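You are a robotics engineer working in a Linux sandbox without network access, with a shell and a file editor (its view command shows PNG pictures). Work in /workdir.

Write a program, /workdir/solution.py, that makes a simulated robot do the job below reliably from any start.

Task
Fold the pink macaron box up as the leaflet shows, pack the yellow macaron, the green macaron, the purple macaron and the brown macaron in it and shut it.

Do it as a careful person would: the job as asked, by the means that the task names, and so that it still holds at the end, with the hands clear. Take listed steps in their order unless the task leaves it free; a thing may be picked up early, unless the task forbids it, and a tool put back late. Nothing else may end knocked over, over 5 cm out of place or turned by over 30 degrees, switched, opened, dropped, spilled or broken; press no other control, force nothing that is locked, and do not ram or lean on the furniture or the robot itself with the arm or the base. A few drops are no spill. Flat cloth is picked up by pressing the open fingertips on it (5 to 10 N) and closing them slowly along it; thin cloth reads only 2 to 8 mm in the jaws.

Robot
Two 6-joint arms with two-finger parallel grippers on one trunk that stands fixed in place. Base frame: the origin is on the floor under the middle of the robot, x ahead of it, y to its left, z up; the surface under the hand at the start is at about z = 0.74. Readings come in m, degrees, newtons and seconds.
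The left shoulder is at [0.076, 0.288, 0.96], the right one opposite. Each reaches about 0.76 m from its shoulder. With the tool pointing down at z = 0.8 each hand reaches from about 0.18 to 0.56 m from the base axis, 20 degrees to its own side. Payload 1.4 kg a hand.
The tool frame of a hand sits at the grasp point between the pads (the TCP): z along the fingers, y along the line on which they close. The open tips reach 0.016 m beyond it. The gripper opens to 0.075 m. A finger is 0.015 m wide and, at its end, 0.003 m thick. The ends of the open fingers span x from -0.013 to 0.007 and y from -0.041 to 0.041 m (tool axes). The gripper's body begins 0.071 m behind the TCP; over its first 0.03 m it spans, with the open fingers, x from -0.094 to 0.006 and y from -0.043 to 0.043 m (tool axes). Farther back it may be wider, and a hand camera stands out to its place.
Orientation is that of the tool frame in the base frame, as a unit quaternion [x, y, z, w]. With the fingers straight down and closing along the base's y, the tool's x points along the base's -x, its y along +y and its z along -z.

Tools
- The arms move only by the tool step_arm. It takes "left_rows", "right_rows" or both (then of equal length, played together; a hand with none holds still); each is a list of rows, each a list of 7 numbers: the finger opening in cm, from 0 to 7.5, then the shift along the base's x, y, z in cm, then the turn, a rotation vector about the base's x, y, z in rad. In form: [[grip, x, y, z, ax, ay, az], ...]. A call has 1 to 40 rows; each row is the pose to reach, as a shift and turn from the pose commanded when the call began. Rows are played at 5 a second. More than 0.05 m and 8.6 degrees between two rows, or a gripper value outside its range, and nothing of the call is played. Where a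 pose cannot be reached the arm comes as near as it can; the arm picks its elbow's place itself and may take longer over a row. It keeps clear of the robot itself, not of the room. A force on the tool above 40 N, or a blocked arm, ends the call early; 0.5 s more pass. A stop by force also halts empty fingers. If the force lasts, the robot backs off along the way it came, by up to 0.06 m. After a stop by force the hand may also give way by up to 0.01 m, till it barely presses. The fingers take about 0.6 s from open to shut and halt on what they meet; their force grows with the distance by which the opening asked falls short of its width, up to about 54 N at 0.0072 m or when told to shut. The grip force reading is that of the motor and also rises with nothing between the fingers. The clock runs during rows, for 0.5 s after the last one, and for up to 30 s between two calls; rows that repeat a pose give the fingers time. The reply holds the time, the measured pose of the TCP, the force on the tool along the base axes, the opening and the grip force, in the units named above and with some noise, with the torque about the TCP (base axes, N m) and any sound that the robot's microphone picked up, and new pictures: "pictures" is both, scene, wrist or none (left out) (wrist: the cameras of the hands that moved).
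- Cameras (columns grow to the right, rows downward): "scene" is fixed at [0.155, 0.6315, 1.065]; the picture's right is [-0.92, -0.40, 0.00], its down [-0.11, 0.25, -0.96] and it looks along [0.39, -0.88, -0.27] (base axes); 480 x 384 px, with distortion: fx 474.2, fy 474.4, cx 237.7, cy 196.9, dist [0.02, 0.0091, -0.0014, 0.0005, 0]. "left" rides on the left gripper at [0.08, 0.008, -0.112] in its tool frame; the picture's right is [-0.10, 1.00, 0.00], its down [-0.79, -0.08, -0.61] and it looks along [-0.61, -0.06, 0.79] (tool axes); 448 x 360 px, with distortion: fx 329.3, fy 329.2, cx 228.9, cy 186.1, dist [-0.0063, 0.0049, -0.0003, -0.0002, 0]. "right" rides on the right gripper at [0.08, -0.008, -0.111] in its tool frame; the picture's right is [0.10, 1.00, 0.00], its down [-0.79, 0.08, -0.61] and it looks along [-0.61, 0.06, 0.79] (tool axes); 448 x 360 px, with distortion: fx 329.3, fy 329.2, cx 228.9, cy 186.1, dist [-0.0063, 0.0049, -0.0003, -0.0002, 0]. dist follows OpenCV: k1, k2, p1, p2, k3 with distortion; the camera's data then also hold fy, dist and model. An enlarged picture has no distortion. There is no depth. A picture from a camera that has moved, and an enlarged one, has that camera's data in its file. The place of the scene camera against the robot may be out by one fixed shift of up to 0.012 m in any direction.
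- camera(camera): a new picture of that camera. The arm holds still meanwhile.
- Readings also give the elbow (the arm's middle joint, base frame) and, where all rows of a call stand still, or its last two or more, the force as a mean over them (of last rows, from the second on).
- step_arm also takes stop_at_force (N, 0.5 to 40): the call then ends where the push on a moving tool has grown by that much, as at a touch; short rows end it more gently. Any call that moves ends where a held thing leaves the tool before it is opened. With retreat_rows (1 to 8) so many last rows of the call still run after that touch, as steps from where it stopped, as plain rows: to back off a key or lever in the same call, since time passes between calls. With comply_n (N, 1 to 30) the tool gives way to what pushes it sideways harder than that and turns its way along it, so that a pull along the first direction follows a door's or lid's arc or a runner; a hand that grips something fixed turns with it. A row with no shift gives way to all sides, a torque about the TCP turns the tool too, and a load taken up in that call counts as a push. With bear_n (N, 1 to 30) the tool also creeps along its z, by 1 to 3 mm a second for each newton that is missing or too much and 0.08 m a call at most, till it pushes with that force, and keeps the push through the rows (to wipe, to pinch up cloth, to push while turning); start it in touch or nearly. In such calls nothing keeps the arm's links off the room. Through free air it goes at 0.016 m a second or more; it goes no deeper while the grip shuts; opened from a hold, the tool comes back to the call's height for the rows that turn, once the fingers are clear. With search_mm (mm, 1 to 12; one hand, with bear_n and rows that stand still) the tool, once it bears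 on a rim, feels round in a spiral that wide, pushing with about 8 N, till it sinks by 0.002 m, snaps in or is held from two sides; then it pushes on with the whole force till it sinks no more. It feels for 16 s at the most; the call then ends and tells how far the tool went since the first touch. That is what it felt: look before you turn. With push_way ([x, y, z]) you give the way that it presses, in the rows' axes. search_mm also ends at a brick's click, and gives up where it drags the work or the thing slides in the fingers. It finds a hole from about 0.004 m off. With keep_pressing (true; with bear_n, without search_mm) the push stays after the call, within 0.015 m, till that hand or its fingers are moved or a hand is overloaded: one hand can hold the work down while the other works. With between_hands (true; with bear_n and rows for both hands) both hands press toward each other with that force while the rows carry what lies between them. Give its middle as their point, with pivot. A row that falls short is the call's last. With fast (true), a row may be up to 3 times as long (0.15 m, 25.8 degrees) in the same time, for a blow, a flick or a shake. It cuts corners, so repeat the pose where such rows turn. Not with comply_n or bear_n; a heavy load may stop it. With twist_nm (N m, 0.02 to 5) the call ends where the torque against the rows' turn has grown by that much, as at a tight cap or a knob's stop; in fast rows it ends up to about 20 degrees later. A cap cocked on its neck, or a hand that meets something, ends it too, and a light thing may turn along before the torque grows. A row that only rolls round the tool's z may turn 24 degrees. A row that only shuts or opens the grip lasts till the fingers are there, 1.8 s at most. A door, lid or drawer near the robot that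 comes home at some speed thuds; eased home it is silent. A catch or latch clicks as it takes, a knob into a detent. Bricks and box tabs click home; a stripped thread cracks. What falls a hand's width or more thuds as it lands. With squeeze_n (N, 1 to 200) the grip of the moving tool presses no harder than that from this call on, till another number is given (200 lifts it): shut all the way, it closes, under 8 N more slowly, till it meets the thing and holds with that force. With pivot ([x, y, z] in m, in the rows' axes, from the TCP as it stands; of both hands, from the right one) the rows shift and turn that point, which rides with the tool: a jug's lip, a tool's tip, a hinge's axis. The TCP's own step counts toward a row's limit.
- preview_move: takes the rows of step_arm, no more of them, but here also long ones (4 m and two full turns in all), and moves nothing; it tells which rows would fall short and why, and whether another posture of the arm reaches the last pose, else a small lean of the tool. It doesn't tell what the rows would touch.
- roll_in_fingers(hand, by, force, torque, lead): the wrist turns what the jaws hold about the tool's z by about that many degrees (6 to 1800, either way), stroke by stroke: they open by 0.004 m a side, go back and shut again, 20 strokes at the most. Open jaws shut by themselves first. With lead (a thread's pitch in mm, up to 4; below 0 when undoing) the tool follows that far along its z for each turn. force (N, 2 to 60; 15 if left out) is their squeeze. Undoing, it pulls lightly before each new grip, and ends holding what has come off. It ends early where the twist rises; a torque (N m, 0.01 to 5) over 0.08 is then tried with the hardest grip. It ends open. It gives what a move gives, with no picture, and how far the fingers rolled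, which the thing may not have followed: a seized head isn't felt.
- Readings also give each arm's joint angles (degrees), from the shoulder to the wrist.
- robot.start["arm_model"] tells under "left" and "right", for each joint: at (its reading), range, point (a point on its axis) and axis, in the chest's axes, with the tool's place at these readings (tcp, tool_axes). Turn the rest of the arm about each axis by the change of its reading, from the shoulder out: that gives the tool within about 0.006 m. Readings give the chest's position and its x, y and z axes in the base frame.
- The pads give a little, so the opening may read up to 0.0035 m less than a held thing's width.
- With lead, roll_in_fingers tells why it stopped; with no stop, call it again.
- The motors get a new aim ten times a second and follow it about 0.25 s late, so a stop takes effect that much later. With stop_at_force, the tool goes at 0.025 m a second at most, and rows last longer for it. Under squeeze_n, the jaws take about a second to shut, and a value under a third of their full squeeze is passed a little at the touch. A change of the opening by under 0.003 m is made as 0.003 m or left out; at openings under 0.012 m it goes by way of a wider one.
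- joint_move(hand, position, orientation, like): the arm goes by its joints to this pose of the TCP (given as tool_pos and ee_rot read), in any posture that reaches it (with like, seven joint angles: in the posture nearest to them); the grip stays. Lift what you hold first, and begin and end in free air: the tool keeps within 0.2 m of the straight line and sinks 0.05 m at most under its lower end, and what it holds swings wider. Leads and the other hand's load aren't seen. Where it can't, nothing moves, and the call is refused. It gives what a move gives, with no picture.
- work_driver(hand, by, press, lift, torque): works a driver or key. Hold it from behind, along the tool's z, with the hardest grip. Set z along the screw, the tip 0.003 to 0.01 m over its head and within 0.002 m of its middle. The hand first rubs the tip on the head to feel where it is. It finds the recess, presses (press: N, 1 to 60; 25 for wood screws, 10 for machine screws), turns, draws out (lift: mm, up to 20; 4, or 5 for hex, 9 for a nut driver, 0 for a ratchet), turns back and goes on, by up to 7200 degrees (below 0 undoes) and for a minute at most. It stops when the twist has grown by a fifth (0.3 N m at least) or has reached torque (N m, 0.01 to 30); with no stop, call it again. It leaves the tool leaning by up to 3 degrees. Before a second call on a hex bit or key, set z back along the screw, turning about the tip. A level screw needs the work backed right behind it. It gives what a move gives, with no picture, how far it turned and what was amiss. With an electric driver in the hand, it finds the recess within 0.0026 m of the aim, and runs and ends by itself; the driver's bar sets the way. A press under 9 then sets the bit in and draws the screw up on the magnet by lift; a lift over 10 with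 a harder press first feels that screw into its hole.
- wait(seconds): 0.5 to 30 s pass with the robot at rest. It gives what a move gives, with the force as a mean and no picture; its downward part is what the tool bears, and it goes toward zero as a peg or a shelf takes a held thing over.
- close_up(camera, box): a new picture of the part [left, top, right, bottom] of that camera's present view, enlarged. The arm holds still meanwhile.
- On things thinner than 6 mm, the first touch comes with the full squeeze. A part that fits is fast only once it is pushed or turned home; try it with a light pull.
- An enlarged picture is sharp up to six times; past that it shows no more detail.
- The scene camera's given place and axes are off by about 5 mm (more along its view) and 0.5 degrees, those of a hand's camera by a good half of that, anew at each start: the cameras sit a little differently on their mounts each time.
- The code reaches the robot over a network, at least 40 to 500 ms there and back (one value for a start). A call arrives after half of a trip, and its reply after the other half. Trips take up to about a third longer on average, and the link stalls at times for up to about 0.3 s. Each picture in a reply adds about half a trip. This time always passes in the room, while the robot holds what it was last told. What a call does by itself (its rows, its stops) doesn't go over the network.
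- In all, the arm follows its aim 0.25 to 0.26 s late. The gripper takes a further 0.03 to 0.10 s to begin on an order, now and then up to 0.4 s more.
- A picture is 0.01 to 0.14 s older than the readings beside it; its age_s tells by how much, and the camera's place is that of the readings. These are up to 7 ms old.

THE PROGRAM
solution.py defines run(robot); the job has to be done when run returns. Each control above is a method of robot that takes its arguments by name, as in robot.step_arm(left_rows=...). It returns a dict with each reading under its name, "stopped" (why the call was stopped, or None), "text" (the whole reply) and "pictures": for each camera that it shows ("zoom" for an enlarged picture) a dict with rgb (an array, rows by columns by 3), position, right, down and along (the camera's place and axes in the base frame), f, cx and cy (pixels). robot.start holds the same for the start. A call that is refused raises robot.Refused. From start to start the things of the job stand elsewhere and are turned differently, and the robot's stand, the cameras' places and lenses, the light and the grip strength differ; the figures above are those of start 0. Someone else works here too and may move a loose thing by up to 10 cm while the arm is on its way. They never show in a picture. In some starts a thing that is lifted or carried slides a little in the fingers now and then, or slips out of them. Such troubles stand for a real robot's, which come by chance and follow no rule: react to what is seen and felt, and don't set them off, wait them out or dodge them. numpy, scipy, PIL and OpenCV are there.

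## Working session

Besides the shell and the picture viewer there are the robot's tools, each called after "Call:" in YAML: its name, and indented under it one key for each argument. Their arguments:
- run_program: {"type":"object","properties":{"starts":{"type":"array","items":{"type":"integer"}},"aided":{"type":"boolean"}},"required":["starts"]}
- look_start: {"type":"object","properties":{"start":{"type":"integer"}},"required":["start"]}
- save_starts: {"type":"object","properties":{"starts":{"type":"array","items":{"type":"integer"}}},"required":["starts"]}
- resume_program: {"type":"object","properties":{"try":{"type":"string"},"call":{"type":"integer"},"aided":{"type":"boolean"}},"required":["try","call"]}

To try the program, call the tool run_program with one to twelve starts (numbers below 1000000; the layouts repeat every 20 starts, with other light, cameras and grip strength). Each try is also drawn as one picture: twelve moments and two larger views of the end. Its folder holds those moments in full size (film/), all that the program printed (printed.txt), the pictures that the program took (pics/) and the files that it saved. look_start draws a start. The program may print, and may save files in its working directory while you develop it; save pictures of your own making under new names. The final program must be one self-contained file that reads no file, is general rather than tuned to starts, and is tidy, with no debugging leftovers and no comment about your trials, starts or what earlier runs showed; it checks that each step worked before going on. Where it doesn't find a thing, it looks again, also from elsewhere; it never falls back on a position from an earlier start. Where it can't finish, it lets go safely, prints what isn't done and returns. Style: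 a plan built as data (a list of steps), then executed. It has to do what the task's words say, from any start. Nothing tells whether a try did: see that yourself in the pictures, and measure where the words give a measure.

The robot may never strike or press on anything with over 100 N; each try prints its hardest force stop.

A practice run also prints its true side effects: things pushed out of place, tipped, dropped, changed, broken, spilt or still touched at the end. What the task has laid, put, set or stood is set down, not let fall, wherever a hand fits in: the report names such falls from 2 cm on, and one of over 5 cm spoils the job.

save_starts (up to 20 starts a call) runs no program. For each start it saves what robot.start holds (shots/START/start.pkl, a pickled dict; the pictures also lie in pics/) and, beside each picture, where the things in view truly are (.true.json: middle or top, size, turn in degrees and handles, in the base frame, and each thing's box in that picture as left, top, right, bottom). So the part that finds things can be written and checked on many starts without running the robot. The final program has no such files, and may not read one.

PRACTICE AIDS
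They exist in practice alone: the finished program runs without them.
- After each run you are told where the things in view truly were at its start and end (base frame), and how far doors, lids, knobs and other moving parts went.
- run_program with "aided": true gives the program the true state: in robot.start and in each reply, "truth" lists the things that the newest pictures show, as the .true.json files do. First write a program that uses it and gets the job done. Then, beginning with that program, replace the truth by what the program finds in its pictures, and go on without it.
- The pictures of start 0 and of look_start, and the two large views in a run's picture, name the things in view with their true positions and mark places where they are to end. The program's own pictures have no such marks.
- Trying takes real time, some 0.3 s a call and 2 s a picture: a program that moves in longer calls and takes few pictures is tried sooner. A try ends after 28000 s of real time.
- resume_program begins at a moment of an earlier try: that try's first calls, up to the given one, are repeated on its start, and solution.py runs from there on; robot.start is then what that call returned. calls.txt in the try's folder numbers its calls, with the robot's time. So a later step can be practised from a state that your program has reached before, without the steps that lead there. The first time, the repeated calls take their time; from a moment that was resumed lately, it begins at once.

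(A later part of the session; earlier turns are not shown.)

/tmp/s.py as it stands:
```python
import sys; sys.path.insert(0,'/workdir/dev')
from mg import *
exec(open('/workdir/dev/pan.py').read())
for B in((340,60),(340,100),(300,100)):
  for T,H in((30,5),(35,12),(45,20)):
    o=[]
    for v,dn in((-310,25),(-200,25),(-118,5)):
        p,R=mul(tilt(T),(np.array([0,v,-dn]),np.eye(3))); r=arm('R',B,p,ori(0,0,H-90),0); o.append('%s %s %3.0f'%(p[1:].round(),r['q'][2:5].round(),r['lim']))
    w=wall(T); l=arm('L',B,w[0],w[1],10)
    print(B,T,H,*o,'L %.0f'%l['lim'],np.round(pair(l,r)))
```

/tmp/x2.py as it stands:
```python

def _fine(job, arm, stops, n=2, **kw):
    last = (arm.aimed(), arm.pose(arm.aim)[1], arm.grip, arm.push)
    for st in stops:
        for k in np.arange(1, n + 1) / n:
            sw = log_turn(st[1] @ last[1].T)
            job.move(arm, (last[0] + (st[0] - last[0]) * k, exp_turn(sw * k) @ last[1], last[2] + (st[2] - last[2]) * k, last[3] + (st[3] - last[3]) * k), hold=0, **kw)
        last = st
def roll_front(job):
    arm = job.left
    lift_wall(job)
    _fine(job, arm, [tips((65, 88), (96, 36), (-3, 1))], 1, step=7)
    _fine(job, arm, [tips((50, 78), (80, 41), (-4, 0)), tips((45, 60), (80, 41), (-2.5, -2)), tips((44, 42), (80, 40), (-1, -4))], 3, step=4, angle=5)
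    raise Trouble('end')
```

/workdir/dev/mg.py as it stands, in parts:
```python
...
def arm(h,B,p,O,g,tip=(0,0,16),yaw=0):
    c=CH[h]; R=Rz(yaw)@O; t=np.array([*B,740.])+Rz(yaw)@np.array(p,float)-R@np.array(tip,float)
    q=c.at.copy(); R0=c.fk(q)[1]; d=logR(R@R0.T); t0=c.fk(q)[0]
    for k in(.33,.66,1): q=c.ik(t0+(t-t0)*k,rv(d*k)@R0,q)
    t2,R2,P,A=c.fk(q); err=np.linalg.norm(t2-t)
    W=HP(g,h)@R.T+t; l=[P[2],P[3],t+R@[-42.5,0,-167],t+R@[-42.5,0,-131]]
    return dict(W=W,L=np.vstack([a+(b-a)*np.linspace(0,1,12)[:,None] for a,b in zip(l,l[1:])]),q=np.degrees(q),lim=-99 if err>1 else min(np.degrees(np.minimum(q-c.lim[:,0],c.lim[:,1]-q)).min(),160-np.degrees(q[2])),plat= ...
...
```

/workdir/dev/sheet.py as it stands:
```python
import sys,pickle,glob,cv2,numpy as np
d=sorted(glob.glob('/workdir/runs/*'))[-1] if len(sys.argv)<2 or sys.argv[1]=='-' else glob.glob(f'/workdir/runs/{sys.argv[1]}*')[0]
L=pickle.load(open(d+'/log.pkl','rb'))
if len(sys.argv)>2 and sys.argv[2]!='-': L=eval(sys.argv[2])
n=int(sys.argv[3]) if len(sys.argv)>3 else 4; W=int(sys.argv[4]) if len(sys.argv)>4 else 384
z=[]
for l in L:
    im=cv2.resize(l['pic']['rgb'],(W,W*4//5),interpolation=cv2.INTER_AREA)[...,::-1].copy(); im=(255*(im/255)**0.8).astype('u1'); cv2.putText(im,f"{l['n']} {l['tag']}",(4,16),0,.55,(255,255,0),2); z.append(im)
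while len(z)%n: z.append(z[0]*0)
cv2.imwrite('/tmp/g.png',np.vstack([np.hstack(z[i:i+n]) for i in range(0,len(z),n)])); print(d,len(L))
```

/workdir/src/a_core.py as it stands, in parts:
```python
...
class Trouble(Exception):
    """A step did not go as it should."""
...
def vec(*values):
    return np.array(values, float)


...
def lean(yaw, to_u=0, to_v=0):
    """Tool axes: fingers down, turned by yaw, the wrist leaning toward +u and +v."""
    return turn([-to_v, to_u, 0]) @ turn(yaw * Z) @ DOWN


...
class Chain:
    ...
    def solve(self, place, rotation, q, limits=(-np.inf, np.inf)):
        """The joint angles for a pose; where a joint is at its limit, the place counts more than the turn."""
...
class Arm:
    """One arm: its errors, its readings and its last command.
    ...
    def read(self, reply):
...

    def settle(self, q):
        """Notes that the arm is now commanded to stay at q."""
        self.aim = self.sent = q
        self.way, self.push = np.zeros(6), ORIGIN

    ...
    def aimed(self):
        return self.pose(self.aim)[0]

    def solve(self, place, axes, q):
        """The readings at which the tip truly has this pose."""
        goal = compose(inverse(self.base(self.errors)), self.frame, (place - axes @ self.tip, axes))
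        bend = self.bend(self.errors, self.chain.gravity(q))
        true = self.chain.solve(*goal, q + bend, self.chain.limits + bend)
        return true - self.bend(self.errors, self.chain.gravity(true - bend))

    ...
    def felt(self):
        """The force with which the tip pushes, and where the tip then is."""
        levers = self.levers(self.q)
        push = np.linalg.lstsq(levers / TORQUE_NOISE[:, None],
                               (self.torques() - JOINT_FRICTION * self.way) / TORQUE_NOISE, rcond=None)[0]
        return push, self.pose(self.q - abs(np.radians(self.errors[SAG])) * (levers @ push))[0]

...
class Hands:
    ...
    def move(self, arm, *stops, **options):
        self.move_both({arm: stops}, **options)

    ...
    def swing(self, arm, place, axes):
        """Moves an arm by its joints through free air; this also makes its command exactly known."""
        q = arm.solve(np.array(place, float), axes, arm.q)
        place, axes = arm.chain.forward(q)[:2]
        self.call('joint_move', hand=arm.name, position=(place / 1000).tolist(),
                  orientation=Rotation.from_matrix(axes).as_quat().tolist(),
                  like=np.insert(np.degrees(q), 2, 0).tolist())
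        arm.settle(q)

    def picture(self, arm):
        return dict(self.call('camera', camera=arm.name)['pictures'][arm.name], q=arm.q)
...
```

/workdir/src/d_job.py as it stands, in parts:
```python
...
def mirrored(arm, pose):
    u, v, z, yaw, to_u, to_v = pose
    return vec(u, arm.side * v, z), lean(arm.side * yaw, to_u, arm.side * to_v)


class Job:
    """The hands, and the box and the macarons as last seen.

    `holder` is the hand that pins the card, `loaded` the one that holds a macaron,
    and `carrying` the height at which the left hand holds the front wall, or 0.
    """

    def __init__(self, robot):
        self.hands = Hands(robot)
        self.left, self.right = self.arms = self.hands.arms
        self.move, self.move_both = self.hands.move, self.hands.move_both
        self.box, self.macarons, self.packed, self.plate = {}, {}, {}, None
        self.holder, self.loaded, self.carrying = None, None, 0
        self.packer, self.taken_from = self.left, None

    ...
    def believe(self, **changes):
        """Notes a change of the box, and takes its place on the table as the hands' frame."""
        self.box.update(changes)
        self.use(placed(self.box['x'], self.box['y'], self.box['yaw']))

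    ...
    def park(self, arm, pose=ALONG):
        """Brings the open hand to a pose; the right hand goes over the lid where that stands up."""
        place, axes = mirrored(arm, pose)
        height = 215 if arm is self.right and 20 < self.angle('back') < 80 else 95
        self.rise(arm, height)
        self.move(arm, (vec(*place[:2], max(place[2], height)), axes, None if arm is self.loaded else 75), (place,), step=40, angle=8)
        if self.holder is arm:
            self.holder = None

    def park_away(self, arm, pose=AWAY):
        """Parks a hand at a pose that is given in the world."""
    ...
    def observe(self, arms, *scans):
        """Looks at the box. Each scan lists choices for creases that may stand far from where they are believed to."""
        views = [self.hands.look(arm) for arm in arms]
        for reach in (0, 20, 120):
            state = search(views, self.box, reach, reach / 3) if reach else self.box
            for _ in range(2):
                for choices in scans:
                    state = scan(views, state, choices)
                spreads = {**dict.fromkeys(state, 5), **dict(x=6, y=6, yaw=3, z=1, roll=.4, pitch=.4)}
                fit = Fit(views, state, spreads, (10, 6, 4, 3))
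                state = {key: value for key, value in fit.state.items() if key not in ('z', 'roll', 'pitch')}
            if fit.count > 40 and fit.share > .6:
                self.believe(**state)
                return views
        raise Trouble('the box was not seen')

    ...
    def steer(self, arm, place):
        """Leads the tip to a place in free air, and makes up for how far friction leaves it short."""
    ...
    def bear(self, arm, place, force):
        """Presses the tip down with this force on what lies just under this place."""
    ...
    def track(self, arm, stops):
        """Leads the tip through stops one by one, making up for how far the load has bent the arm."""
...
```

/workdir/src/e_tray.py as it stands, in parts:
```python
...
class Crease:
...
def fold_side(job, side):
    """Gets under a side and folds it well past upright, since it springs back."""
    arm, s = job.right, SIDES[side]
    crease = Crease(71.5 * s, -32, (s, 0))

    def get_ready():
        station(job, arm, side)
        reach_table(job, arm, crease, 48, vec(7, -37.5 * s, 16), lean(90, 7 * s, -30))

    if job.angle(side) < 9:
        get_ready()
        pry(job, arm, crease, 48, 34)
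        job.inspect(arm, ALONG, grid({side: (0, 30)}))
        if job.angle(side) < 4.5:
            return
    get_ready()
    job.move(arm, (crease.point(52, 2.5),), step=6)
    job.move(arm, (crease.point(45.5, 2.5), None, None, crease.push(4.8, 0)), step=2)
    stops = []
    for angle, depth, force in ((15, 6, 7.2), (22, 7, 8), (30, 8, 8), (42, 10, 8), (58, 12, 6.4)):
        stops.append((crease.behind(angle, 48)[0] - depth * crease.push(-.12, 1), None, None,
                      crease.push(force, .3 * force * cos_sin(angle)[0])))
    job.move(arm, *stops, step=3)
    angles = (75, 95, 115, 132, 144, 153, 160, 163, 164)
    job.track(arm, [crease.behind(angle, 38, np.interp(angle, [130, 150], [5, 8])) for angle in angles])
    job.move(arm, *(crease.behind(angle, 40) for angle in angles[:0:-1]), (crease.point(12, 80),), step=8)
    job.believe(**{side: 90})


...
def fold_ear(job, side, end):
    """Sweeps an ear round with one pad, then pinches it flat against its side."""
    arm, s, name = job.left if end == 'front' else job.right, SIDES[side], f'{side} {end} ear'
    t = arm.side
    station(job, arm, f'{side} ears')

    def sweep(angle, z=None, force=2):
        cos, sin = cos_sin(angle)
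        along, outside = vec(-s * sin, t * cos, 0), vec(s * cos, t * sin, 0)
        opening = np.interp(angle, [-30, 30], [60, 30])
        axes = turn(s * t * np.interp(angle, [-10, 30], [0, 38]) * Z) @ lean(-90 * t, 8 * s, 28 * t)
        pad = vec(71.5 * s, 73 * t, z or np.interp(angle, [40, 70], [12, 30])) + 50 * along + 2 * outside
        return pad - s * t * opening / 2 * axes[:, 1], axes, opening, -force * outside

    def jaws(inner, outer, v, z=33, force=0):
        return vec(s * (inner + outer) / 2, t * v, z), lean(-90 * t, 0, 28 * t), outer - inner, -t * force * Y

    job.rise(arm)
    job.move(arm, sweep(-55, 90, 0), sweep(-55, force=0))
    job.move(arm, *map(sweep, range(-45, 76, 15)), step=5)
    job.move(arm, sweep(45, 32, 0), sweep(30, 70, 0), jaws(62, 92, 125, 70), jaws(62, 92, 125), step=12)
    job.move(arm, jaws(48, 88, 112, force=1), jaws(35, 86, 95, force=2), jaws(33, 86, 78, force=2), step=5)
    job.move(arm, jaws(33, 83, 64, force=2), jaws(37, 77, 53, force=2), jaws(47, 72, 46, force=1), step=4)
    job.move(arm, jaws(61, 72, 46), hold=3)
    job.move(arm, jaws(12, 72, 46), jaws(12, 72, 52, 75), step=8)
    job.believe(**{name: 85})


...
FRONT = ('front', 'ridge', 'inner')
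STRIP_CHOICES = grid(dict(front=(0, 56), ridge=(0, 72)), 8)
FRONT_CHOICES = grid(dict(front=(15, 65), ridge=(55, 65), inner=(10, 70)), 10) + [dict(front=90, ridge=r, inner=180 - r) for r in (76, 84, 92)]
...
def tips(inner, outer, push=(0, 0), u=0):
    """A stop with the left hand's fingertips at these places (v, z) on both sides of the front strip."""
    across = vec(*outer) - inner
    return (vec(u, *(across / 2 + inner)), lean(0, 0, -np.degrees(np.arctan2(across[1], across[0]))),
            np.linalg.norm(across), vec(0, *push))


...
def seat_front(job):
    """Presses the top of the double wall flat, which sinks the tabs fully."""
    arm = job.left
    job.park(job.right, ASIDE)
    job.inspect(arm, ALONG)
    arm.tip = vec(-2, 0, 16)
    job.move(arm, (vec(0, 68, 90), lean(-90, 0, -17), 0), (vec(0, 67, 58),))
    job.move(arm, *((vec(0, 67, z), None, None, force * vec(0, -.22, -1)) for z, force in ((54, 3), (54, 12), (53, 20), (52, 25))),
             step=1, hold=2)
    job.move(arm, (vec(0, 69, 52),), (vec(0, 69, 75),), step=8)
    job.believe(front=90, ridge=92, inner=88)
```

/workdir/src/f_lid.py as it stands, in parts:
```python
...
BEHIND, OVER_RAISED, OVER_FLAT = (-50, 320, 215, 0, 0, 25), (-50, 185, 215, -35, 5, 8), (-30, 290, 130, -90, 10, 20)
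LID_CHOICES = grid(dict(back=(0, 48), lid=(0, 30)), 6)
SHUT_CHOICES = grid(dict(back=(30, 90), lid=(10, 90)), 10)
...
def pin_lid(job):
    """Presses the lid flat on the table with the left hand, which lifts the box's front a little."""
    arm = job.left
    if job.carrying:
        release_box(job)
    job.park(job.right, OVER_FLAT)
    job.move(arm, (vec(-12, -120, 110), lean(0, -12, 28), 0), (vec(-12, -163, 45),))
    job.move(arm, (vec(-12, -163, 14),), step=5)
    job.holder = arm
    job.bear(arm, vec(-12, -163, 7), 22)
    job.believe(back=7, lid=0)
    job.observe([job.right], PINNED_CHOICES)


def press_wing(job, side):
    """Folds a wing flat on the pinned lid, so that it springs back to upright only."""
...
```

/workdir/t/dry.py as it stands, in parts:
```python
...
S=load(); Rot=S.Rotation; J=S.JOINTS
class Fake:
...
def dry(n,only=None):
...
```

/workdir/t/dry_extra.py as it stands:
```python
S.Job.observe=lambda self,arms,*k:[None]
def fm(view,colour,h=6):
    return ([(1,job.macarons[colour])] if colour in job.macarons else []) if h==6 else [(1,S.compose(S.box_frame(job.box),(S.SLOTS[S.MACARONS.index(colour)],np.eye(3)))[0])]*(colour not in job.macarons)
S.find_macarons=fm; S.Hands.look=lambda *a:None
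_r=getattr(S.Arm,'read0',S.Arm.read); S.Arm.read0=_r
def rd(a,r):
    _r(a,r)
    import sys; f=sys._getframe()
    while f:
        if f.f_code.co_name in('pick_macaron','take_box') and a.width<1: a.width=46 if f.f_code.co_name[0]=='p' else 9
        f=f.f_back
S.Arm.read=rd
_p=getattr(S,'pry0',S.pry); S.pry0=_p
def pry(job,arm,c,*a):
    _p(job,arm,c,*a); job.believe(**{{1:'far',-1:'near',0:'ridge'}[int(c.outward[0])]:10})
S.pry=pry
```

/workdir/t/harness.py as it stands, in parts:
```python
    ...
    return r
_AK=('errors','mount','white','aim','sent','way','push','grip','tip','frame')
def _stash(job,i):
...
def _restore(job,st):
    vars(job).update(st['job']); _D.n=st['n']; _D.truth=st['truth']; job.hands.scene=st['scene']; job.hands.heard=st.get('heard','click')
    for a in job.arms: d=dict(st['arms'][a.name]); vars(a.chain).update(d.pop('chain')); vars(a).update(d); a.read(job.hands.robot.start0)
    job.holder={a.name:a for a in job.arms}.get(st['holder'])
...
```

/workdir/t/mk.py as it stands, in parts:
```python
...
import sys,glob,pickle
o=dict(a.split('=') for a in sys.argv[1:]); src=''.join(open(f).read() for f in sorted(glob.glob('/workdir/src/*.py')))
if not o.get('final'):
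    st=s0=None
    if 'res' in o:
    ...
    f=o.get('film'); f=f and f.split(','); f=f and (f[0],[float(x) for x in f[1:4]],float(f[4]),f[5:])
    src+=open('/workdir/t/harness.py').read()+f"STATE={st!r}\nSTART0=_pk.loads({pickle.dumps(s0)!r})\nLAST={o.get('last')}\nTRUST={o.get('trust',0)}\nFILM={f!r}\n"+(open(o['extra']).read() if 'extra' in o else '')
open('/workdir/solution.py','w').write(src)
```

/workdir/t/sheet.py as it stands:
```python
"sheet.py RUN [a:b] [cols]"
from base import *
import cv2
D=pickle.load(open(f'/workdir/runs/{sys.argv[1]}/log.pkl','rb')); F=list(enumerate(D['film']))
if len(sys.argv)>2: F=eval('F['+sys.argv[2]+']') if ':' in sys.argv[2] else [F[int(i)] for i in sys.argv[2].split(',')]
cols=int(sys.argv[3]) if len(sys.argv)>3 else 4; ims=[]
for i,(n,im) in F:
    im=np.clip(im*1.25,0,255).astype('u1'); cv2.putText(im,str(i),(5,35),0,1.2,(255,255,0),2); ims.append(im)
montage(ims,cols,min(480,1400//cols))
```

View /tmp/g.png

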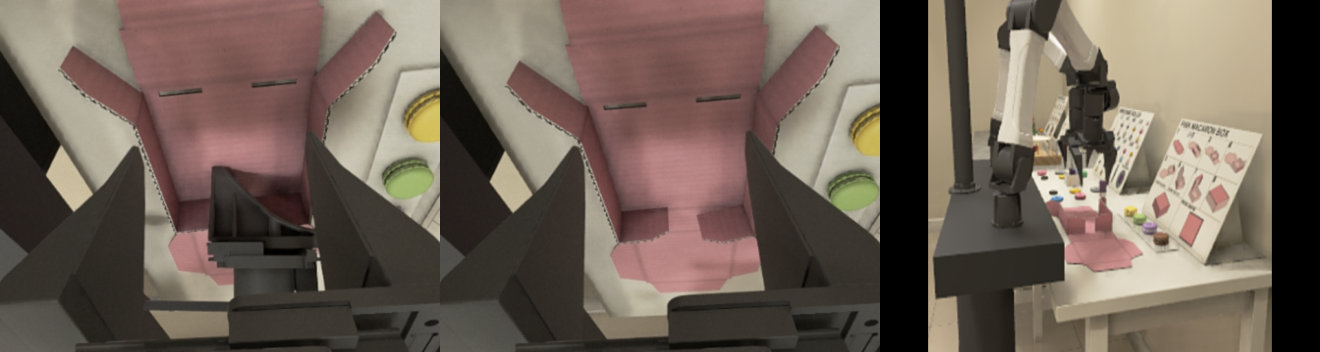

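```bash
cd /workdir; cat > /tmp/ed.py <<'EOF'
import os; os.chdir('/workdir')
def sub(path, old, new, count=1):
    s=open(path).read(); assert old in s, (path, old[:60]); open(path,'w').write(s.replace(old,new,count))
def between(path, a, b, new):
    s=open(path).read(); i=s.index(a); j=s.index(b,i) if b else len(s); open(path,'w').write(s[:i]+new+s[j:])
A,B,C,D,E,F,G,XL,Yp=['src/%s.py'%n for n in('a_core','b_vision','c_calibration','d_job','e_tray','f_lid','g_pack','x_looks','y_plan')]
EOF
cat > /tmp/e.py <<'EOF'
exec(open('/tmp/ed.py').read())
sub(A,'''    def settle(self, q):
        """Notes that the arm is now commanded to stay at q."""
        self.aim = self.sent = q
''','''    def settle(self, q, sure=False):
        """Notes that the arm is now commanded to stay at q; after a stop, that is known only roughly."""
        self.aim = self.sent = q
        self.sure = sure
''')
sub(A,"        arm.settle(q)\n\n    def picture","        arm.settle(q, sure=True)\n\n    def picture")
sub(D,"step=40, angle=8)\n        if self.holder","step=40, angle=8)\n        if not arm.sure:\n            self.hands.swing(arm, place + 8 * Z, axes)\n            self.move(arm, (place,))\n        if self.holder")
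sub(E,"160, 163, 164)","160, 163)")
sub(E,"+ 50 * along +","+ np.interp(angle, [-66, -50], [44, 50]) * along +")
sub(E,"    job.move(arm, sweep(-55, 90, 0), sweep(-55, force=0))\n","    job.move(arm, sweep(-66, 85, 0), hold=2)\n    job.move(arm, sweep(-66, force=0), step=15)\n")
sub(E,"jaws(12, 72, 46), jaws(12, 72, 52, 75)","jaws(3, 72, 46), jaws(3, 72, 52, 75)")
sub(D,"""                spreads = {**dict.fromkeys(state, 5), **dict""","""                loose = [key for key in state if key not in self.fixed]
                spreads = {**dict.fromkeys(loose, 5), **dict""")
sub(D,"self.packer, self.taken_from = self.left, None","self.packer, self.taken_from, self.fixed = self.left, None, ()")
sub(D,"""the height at which the left hand holds the front wall, or 0.
""","""the height at which the left hand holds the front wall, or 0.
    `fixed` names the creases that can no longer move.
""")
sub(E,"    job.believe(front=90, ridge=92, inner=88)\n","    job.believe(**TRAY)\n    job.fixed = list(TRAY)\n")
sub(E,"STRIP_CHOICES = ","TRAY = {'far': 90, 'near': 90, 'far front ear': 90, 'near front ear': 90, 'front': 90, 'ridge': 90, 'inner': 90}\nSTRIP_CHOICES = ")
sub('t/harness.py',"'push','grip','tip','frame')","'push','grip','tip','frame','sure')")
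sub('t/harness.py',"vars(a).update(d);","vars(a).update(dict({'sure':True},**d));")
EOF
python3 /tmp/e.py; python3 - <<'EOF'
s=open('/tmp/x2.py').read(); i=s.index("    _fine(job, arm, [tips((65")
open('/tmp/x2.py','w').write(s[:i]+'''    job.move(arm, tips((90, 96), (112, 25), (-1, 2)), tips((70, 105), (96, 36), (-3, 1)), tips((50, 106), (80, 41), (-4, 0)), step=7, hold=2)
    _fine(job, arm, [tips((50, 78), (80, 41), (-4, 0))], 1, step=4, angle=5)
    _fine(job, arm, [tips((45, 60), (80, 41), (-2.5, -2)), tips((44, 42), (80, 40), (-1, -4)), tips((48, 28), (79, 28), (-1, -4))], 3, step=4, angle=5)
    raise Trouble('end')
def withdraw(job): raise SystemError
''')
EOF
cd t; python3 mk.py res=083_start44:11 film=scene,0,75,50,160,_fine,roll_front extra=/tmp/x2.py
```

```text
resume 083_start44 call 313
```

Call:
resume_program:
  try: "083_start44"
  call: 313
  aided: true

```text
start 44: the program ran to its end; ended at 638 s after 25 calls; force stops 0; side effects: mac box is still touched; mac box front is still touched; mac box inner is still touched; picture: runs/084_start44/film.png
truly, at the start (base frame, m): pink macaron box middle [0.355, 0.013, 0.741], turned 162.0 degrees; macaron middle [0.546, 0.012, 0.757], turned -89.0 degrees; pink macaron box inside top [0.354, 0.012, 0.743], turned 162.0 degrees; macaron middle [0.545, 0.092, 0.757], turned -49.0 degrees; macaron middle [0.544, 0.172, 0.757], turned -9.0 degrees; macaron middle [0.543, 0.252, 0.757], turned 31.0 degrees; pink macaron box right front ear middle [0.296, 0.14, 0.741], turned to -0.0 degrees (shut 90.0, open 0.0); pink macaron box inner wall middle [0.403, 0.161, 0.741], turned to 0.0 degrees (shut 90.0, open 0.0); pink macaron box right back ear middle [0.233, -0.052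, 0.741], turned to 0.0 degrees (shut 90.0, open 0.0); pink macaron box wall top middle [0.395, 0.135, 0.741], turned to -0.0 degrees (shut 90.0, open 0.0); pink macaron box back wall middle [0.323, -0.083, 0.741], turned to -0.0 degrees (shut 90.0, open 0.0); pink macaron box front wall middle [0.386, 0.109, 0.741], turned to -0.0 degrees (shut 90.0, open 0.0); pink macaron box right lid wing middle [0.211, -0.149, 0.741], turned to 0.0 degrees (shut 90.0, open 0.0); pink macaron box right side middle [0.264, 0.043, 0.741], turned to -0.0 degrees (shut 90.0, open 0.0); pink macaron box lid middle [0.293, -0.173, 0.741], turned to -0.0 degrees (shut 90.0, open 0.0); pink macaron box left back ear middle [0.414, -0.112, 0.741], turned to 0.0 degrees (shut 90.0, open 0.0)
truly, at the end (base frame, m): pink macaron box middle [0.36, 0.015, 0.741], turned 179.0 degrees; macaron middle [0.546, 0.012, 0.757], turned -89.0 degrees; pink macaron box inside top [0.36, 0.014, 0.743], turned 179.0 degrees; macaron middle [0.545, 0.092, 0.757], turned -49.0 degrees; macaron middle [0.544, 0.172, 0.757], turned -9.0 degrees; macaron middle [0.543, 0.252, 0.757], turned 31.0 degrees; pink macaron box wall top middle [0.362, 0.092, 0.789], turned to 93.5 degrees (shut 90.0, open 0.0); pink macaron box inner wall middle [0.361, 0.065, 0.788], turned to 4.8 degrees (shut 90.0, open 0.0); pink macaron box front wall middle [0.362, 0.094, 0.766], turned to 85.6 degrees (shut 90.0, open 0.0); pink macaron box right back ear middle [0.314, -0.057, 0.765], turned to 90.5 degrees (shut 90.0, open 0.0); pink macaron box right front ear middle [0.319, 0.09, 0.766], turned to 89.4 degrees (shut 90.0, open 0.0); pink macaron box left front ear middle [0.404, 0.088, 0.766], turned to 89.3 degrees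 (shut 90.0, open 0.0); pink macaron box right side middle [0.289, 0.017, 0.766], turned to 89.9 degrees (shut 90.0, open 0.0); pink macaron box back wall middle [0.358, -0.086, 0.742], turned to 0.2 degrees (shut 90.0, open 0.0); pink macaron box left back ear middle [0.403, -0.06, 0.766], turned to 87.0 degrees (shut 90.0, open 0.0); pink macaron box left side middle [0.432, 0.014, 0.766], turned to 89.3 degrees (shut 90.0, open 0.0)
truly, parts that move: pink macaron box right front ear turns from 90 (shut) to 0 (open) degrees: -0 at the start, -72 to 165.1 on the way, 89.4 at the end; pink macaron box inner wall turns from 90 (shut) to 0 (open) degrees: 0 at the start, -3.9 to 14.9 on the way, 4.8 at the end; pink macaron box right back ear turns from 90 (shut) to 0 (open) degrees: 0 at the start, -71.9 to 169.3 on the way, 90.5 at the end; pink macaron box wall top turns from 90 (shut) to 0 (open) degrees: -0 at the start, -0 to 111 on the way, 93.5 at the end; pink macaron box back wall turns from 90 (shut) to 0 (open) degrees: -0 at the start, -0 to 0.3 on the way, 0.2 at the end; pink macaron box front wall turns from 90 (shut) to 0 (open) degrees: -0 at the start, -0.1 to 90.5 on the way, 85.6 at the end; pink macaron box right lid wing turns from 90 (shut) to 0 (open) degrees: 0 at the start, 0 to 0.2 on the way, 0.2 at the end; pink macaron box right side turns from 90 (shut) to 0 (open) degrees: -0 at the start, -0 to 158.9 on the way, 89.9 at the end
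roll the inner wall into its slots: end
~~~~~~~~^^^^
  File "solution.py", line 1808, in roll_front
    raise Trouble('end')
<run_path>.Trouble: end

During handling of the above exception, another exception occurred:

Traceback (most recent call last):
  File "solution.py", line 1782, in run
    ok=perform(job,step._replace(act=action)); res.append('%d%s'%(i,'' if tries[0]<2 else 'x%d'%tries[0]))
  File "solution.py", line 1680, in perform
    attempt(job, step.name, step.act)
    ~~~~~~~^^^^^^^^^^^^^^^^^^^^^^^^^^
  File "solution.py", line 1671, in attempt
    withdraw(job)
    ~~~~~~~~^^^^^
  File "solution.py", line 1809, in withdraw
    def withdraw(job): raise SystemError
                       ^^^^^^^^^^^^^^^^^
SystemError

 | x=360 y=15 yaw=-1 nfe=90 inn=4 nbe=90 rid=89 fro=90 nea=90 fbe=87 ffe=90 far=89
```

```bash
cd /workdir; t/lf 084_start44 _fine | cut -c1-170; cd t; python3 sheet.py 084_start44 3,5,7,9 4
```

```text
313 == 11 roll the inner wall into its slots t=0
315 lift_wall l aim [0 170 105] off [-0.6 2.1 -2 ] felt [4 1 -1] w56.7 g0 T-0.3
316 lift_wall l aim [-0 115 49] off [0.2 1.4 -0.8] felt [1 3 -3] w70.8 g0 T0.4
317 roll_front l aim [-0 65 73.5] off [-0.3 1.5 -1.1] felt [-1 -1 5] ff [0 -4 0] w73.7 g0 T-1.0 film 0 x=360 y=15 yaw=-1 nfe=89 inn=1 nbe=90 rid=58 fro=82 nea=90 fbe=87 f
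319 l aim [-0 65 59.5] off [1 -4.9 10.5] felt [-1 -1 -0] ff [0 -4 0] w47.5 g0 T0.5 film 1 nfe=90 fro=90
321 l aim [-0 64.2 56.5] off [1.1 -6 10.6] felt [-1 -3 -2] ff [0 -3.5 -0.7] w44.3 g0 T1.0 film 2 
323 l aim [-0 63.3 53.5] off [1.6 -6.1 10.4] felt [-1 -4 -4] ff [0 -3 -1.3] w41.2 g0 T1.6 film 3 
325 l aim [-0 62.5 50.5] off [-1.1 -6.5 10.5] felt [2 -5 -11] ff [0 -2.5 -2 ] w41.2 g0 T3.6 film 4 
327 l aim [0 62.3 47.3] off [1.3 -6.1 9.6] felt [-2 -6 -15] ff [0 -2 -2.7] w38.0 g0 T5.4 film 5 rid=68
329 l aim [0 62.2 44.2] off [1.1 -6.3 10.1] felt [-2 -5 -19] ff [0 -1.5 -3.3] w38.0 g0 T6.5 film 6 inn=2 rid=76
331 l aim [0 62 41] off [-0.1 -4.8 10.2] felt [-0 -2 -21] ff [0 -1 -4] w35.1 g0 T7.2 film 7 inn=4 rid=85
333 l aim [0 62.5 36.7] off [-2.4 -3.2 13.2] felt [-0 -3 -27] ff [0 -1 -4] w35.1 g0 T9.2 film 8 rid=86 ffe=90
335 l aim [0 63 32.3] off [-1.6 -2.8 15.2] felt [-3 -2 -30] ff [0 -1 -4] w32.1 g1 T10.4 film 9 fro=90
337 l aim [0 63.5 28 ] off [-4.1 -1.8 17.7] felt [-1 -3 -32] ff [0 -1 -4] w32.1 g0 T10.8 film 10 rid=89 fro=90
338 END x=360 y=15 yaw=-1 nfe=90 inn=4 nbe=90 rid=89 fro=90 nea=90 fbe=87 ffe=90 far=89
```

View /tmp/g.png

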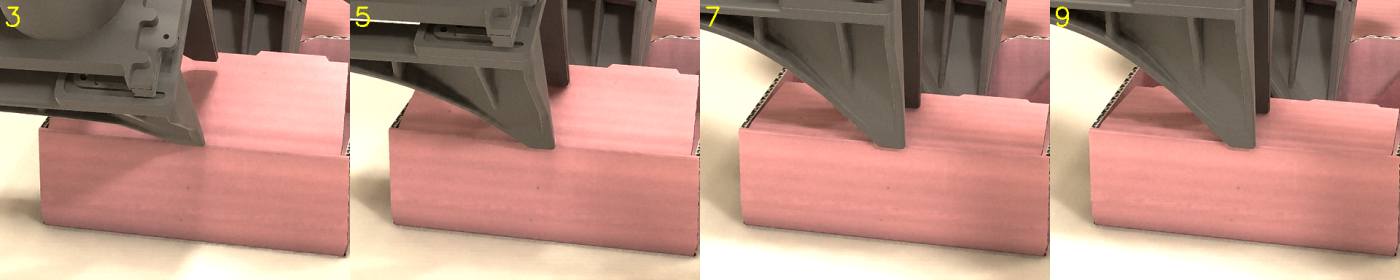

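```bash
cd /workdir; cat > /tmp/e.py <<'EOF'
exec(open('/tmp/ed.py').read())
between(E,"        job.move(arm, tips((90, 96)","    else:\n",'''        job.move(arm, tips((90, 94), (110, 23), (-1, 2)), tips((70, 98), (95, 29), (-3, 1)), tips((56, 99), (80, 31), (-4, 0)),
                 step=7, hold=2)
        job.track(arm, [tips((52, 84), (80, 31), (-4.5, 0)), tips((49, 72), (80, 31), (-4.5, 0)), tips((45, 58), (80, 32), (-3, -2))])
        job.move(arm, tips((44, 42), (80, 33), (-1.5, -4)), tips((48, 28), (79, 27), (-1, -4)), tips((53, 16), (79, 16), (-1, -2)),
                 step=4, angle=5)
''')
sub(F,'''    job.move(arm, (vec(-12, -120, 110), lean(0, -12, 28), 0), (vec(-12, -163, 45),))
    job.move(arm, (vec(-12, -163, 14),), step=5)
    job.holder = arm
    job.bear(arm, vec(-12, -163, 7), 22)
''','''    spot, axes = mirrored(arm, ON_LID)
    job.move(arm, (spot + vec(0, 43, 110), axes, 0), (spot + 45 * Z,))
    job.move(arm, (spot + 14 * Z,), step=5)
    job.holder = arm
    job.bear(arm, spot + 7 * Z, 22)
''')
sub(F,"LID_CHOICES = ","ON_LID = (-12, -163, 0, 0, -12, 28)\nLID_CHOICES = ")
EOF
python3 /tmp/e.py; cat > /tmp/pl.py <<'EOF'
import sys; sys.argv=sys.argv[:1]; sys.path.insert(0,'/workdir/t')
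exec(open('/workdir/t/dry.py').read())
def trial(pose,x,y):
    f=Fake(7); job=f.job=S.Job(f); job.plate=560
    S.Job.observe=lambda *a,**k:None
    def touch(self,arm,p): self.move(arm,(p-5*S.Z,)); return p[2]-5
    S.Job.touch=touch; S.Arm.felt=lambda a:(a.push,a.aimed()); S.Arm.at=lambda a:a.aimed()
    for a in job.arms: f.q[a.name]=q=a.solve(*S.mirrored(a,S.HOME),a.q); a.q=q; a.settle(q,True)
    job.believe(x=x,y=y,yaw=0,back=10,flap=67,**S.TRAY,**{'far wing':67,'near wing':67}); S.ON_LID=pose
    job.park(job.left,S.ACROSS); f.bad={}
    S.press_wing(job,'far'); S.press_wing(job,'near')
    print(pose,x,y,' '.join(f'{k}={v[0]}@{v[1]}' for k,v in f.bad.items()))
for pose in [(-12,-163,0,0,-12,28),(-16,-163,0,0,-2,30),(-16,-163,0,-20,-4,34),(-16,-163,0,-24,-8,41),(-10,-163,0,-35,0,42)]:
    for x,y in((320,60),(295,60)): trial(pose,x,y)
EOF
cd t; python3 /tmp/pl.py
```

```text
(-12, -163, 0, 0, -12, 28) 320 60 elbowr=3@press_wing:7
(-12, -163, 0, 0, -12, 28) 295 60 platl=-15@bear:4 elbowr=-2@press_wing:7 platr=-1@press_wing:7
(-16, -163, 0, 0, -2, 30) 320 60 elbowr=3@press_wing:7
(-16, -163, 0, 0, -2, 30) 295 60 elbowr=-2@press_wing:7 platr=-1@press_wing:7
(-16, -163, 0, -20, -4, 34) 320 60 elbowr=3@press_wing:7
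(-16, -163, 0, -20, -4, 34) 295 60 platl=4@bear:4 elbowr=-2@press_wing:7 platr=-1@press_wing:7
(-16, -163, 0, -24, -8, 41) 320 60 lowl=1@bear:4 elbowr=3@press_wing:7
(-16, -163, 0, -24, -8, 41) 295 60 platl=-4@bear:4 lowl=2@bear:4 elbowr=-2@press_wing:7 platr=-1@press_wing:7
(-10, -163, 0, -35, 0, 42) 320 60 lowl=1@bear:4 elbowr=3@press_wing:7
(-10, -163, 0, -35, 0, 42) 295 60 lowl=2@bear:4 elbowr=-2@press_wing:7 platr=-1@press_wing:7
```

```bash
cd /workdir; sed -i 's/^ON_LID = .*/ON_LID = (-16, -163, 0, 0, -2, 30)/' src/f_lid.py; t/lg 083_start48 | sed -n '/== 11 /,/== 14 /p' | grep "seat_f\|OBS\|!" | cut -c1-118; for s in 40 44; do t/lg 083_start$s | sed -n '/== 12 /,/== 13 /p' | grep "seat_f\|OBS\|!" | cut -c1-118|sed -n 3,5p; done; for s in 40 44; do t/lg 083_start$s | grep OBS | sed -n "$([ $s = 40 ] && echo 12,17 || echo 5,9)p" | cut -c1-110; done; cd t; python3 mk.py
```

```text
304 ! heard: click, click
308 OBS 15 187 0.90 x=356(354) y=28(28) yaw=-7(-8) far=89(91) fbe=89(83) rid=84(81) 1s
313 OBS 16 245 0.83 x=359(354) y=27(28) yaw=-7(-8) rid=84(81) 0s
314 seat_front l aim [-0 67 58] off [-0.6 -3.4 1.2] felt [1 -0 -1] w0.0 g40 T0.5
315 seat_front l aim [-0 67 52] off [-3 -33 -28.3] felt [2 -1 -0] ff [0 -5.5 -25 ] w0.0 g40 T0.0
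316 seat_front l aim [0 69 75] off [0.4 1.5 0.7] felt [-1 1 1] w0.0 g40 T-0.5
319 OBS 17 229 0.91 x=358(354) y=28(29) yaw=-7(-8) fbe=86 rid=84(81) inn=96(98) 1s
324 OBS 18 229 0.91 x=358(354) y=28(29) yaw=-7(-8) rid=84(81) 0s
340 OBS 19 263 0.87 x=349(345) y=20(22) yaw=-1(-2) fbe=86(89) nea=86(92) nfe=86(90) nbe=86(90) rid=84(82) inn=96(99) l
377 seat_front l aim [-0 67 52] off [-7.9 12.2 2.7] felt [1 1 -31] ff [0 -5.5 -25 ] w0.0 g41 T10.4
378 seat_front l aim [0 69 75] off [-0.1 2.7 -6.7] felt [-1 1 1] w0.0 g41 T-0.4
381 OBS 21 254 0.82 x=341(347) y=14(12) yaw=5(5) ffe=86(90) nfe=87(90) rid=76(95) inn=104(85) 1s
360 seat_front l aim [0 67 52] off [-5.4 8.1 1.1] felt [1 1 -30] ff [0 -5.5 -25 ] w0.0 g46 T10.5
361 seat_front l aim [-0 69 75] off [-1.9 3.4 -6.3] felt [-0 1 1] w0.0 g46 T-0.4
364 OBS 20 159 0.80 x=366(360) y=18(21) yaw=-0(-1) nea=87(90) nfe=83(90) nbe=94 rid=92(95) inn=88(85) 1s
256 OBS 11 228 0.90 x=342(351) y=6(5) yaw=5(5) fbe=87(84) rid=8(1) 0s
271 OBS 12 260 0.93 x=344(350) y=7(5) yaw=5(5) fbe=87(84) fro=6(-0) rid=0(13) 1s
298 OBS 13 240 0.90 x=342(350) y=7(5) yaw=5(5) fbe=87(84) fro=4(0) rid=18(20) inn=-3(1) 0s
313 OBS 14 256 0.90 x=343(350) y=8(6) yaw=5(5) fbe=87(84) fro=37(34) rid=17(21) 1s
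324 OBS 15 240 0.70 x=343(349) y=7(6) yaw=5(5) fbe=87(84) fro=32(27) rid=66(52) inn=1(5) 1s
330 OBS 16 296 0.85 x=343(349) y=10(6) yaw=5(5) far=92(92) ffe=90(88) fbe=87(84) fro=26(27) rid=59(52) inn=1(5
154 OBS 4 169 0.90 x=360(353) y=14(13) yaw=-6(-7) 0s
157 OBS 5 165 0.86 x=360(353) y=14(13) yaw=-7(-7) ffe=-36(-39) 0s
184 OBS 6 171 0.86 x=364(357) y=16(13) yaw=-4(-4) ffe=-40(-39) nea=5(6) 0s
206 OBS 7 225 0.89 x=368(362) y=15(13) yaw=-1(-2) nfe=-39(-37) nbe=-35(-37) 0s
217 OBS 8 206 0.82 x=370(362) y=13(13) yaw=-1(-1) nbe=87(91) 0s
```

```bash
cd /workdir; cat > /tmp/e.py <<'EOF'
exec(open('/tmp/ed.py').read())
between(E,"    job.move(arm, (vec(0, 68, 90), lean(-90, 0, -17), 0)","    job.believe(**TRAY)",'''    for v in (67.5, 70, 65):
        job.move(arm, (vec(0, v, 80), lean(-90, 0, -17), 0))
        job.steer(arm, vec(0, v, 57))
        job.move(arm, *((vec(0, v, z), None, None, force * vec(0, -.22, -1)) for z, force in ((54, 3), (54, 12), (53, 20), (52, 25))),
                 step=1, hold=2)
        _, reached_v, reached_z = arm.felt()[1]
        away = v + 2 if reached_z > 44 else 50 if reached_v < v else 90
        job.move(arm, (vec(0, away, 52),), (vec(0, away, 75),), step=8)
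        if reached_z > 44:
            break
''')
EOF
python3 /tmp/e.py; cd t; python3 mk.py
cp /tmp/ed.py /workdir/t/ed.py
```

```text
(no output)
```

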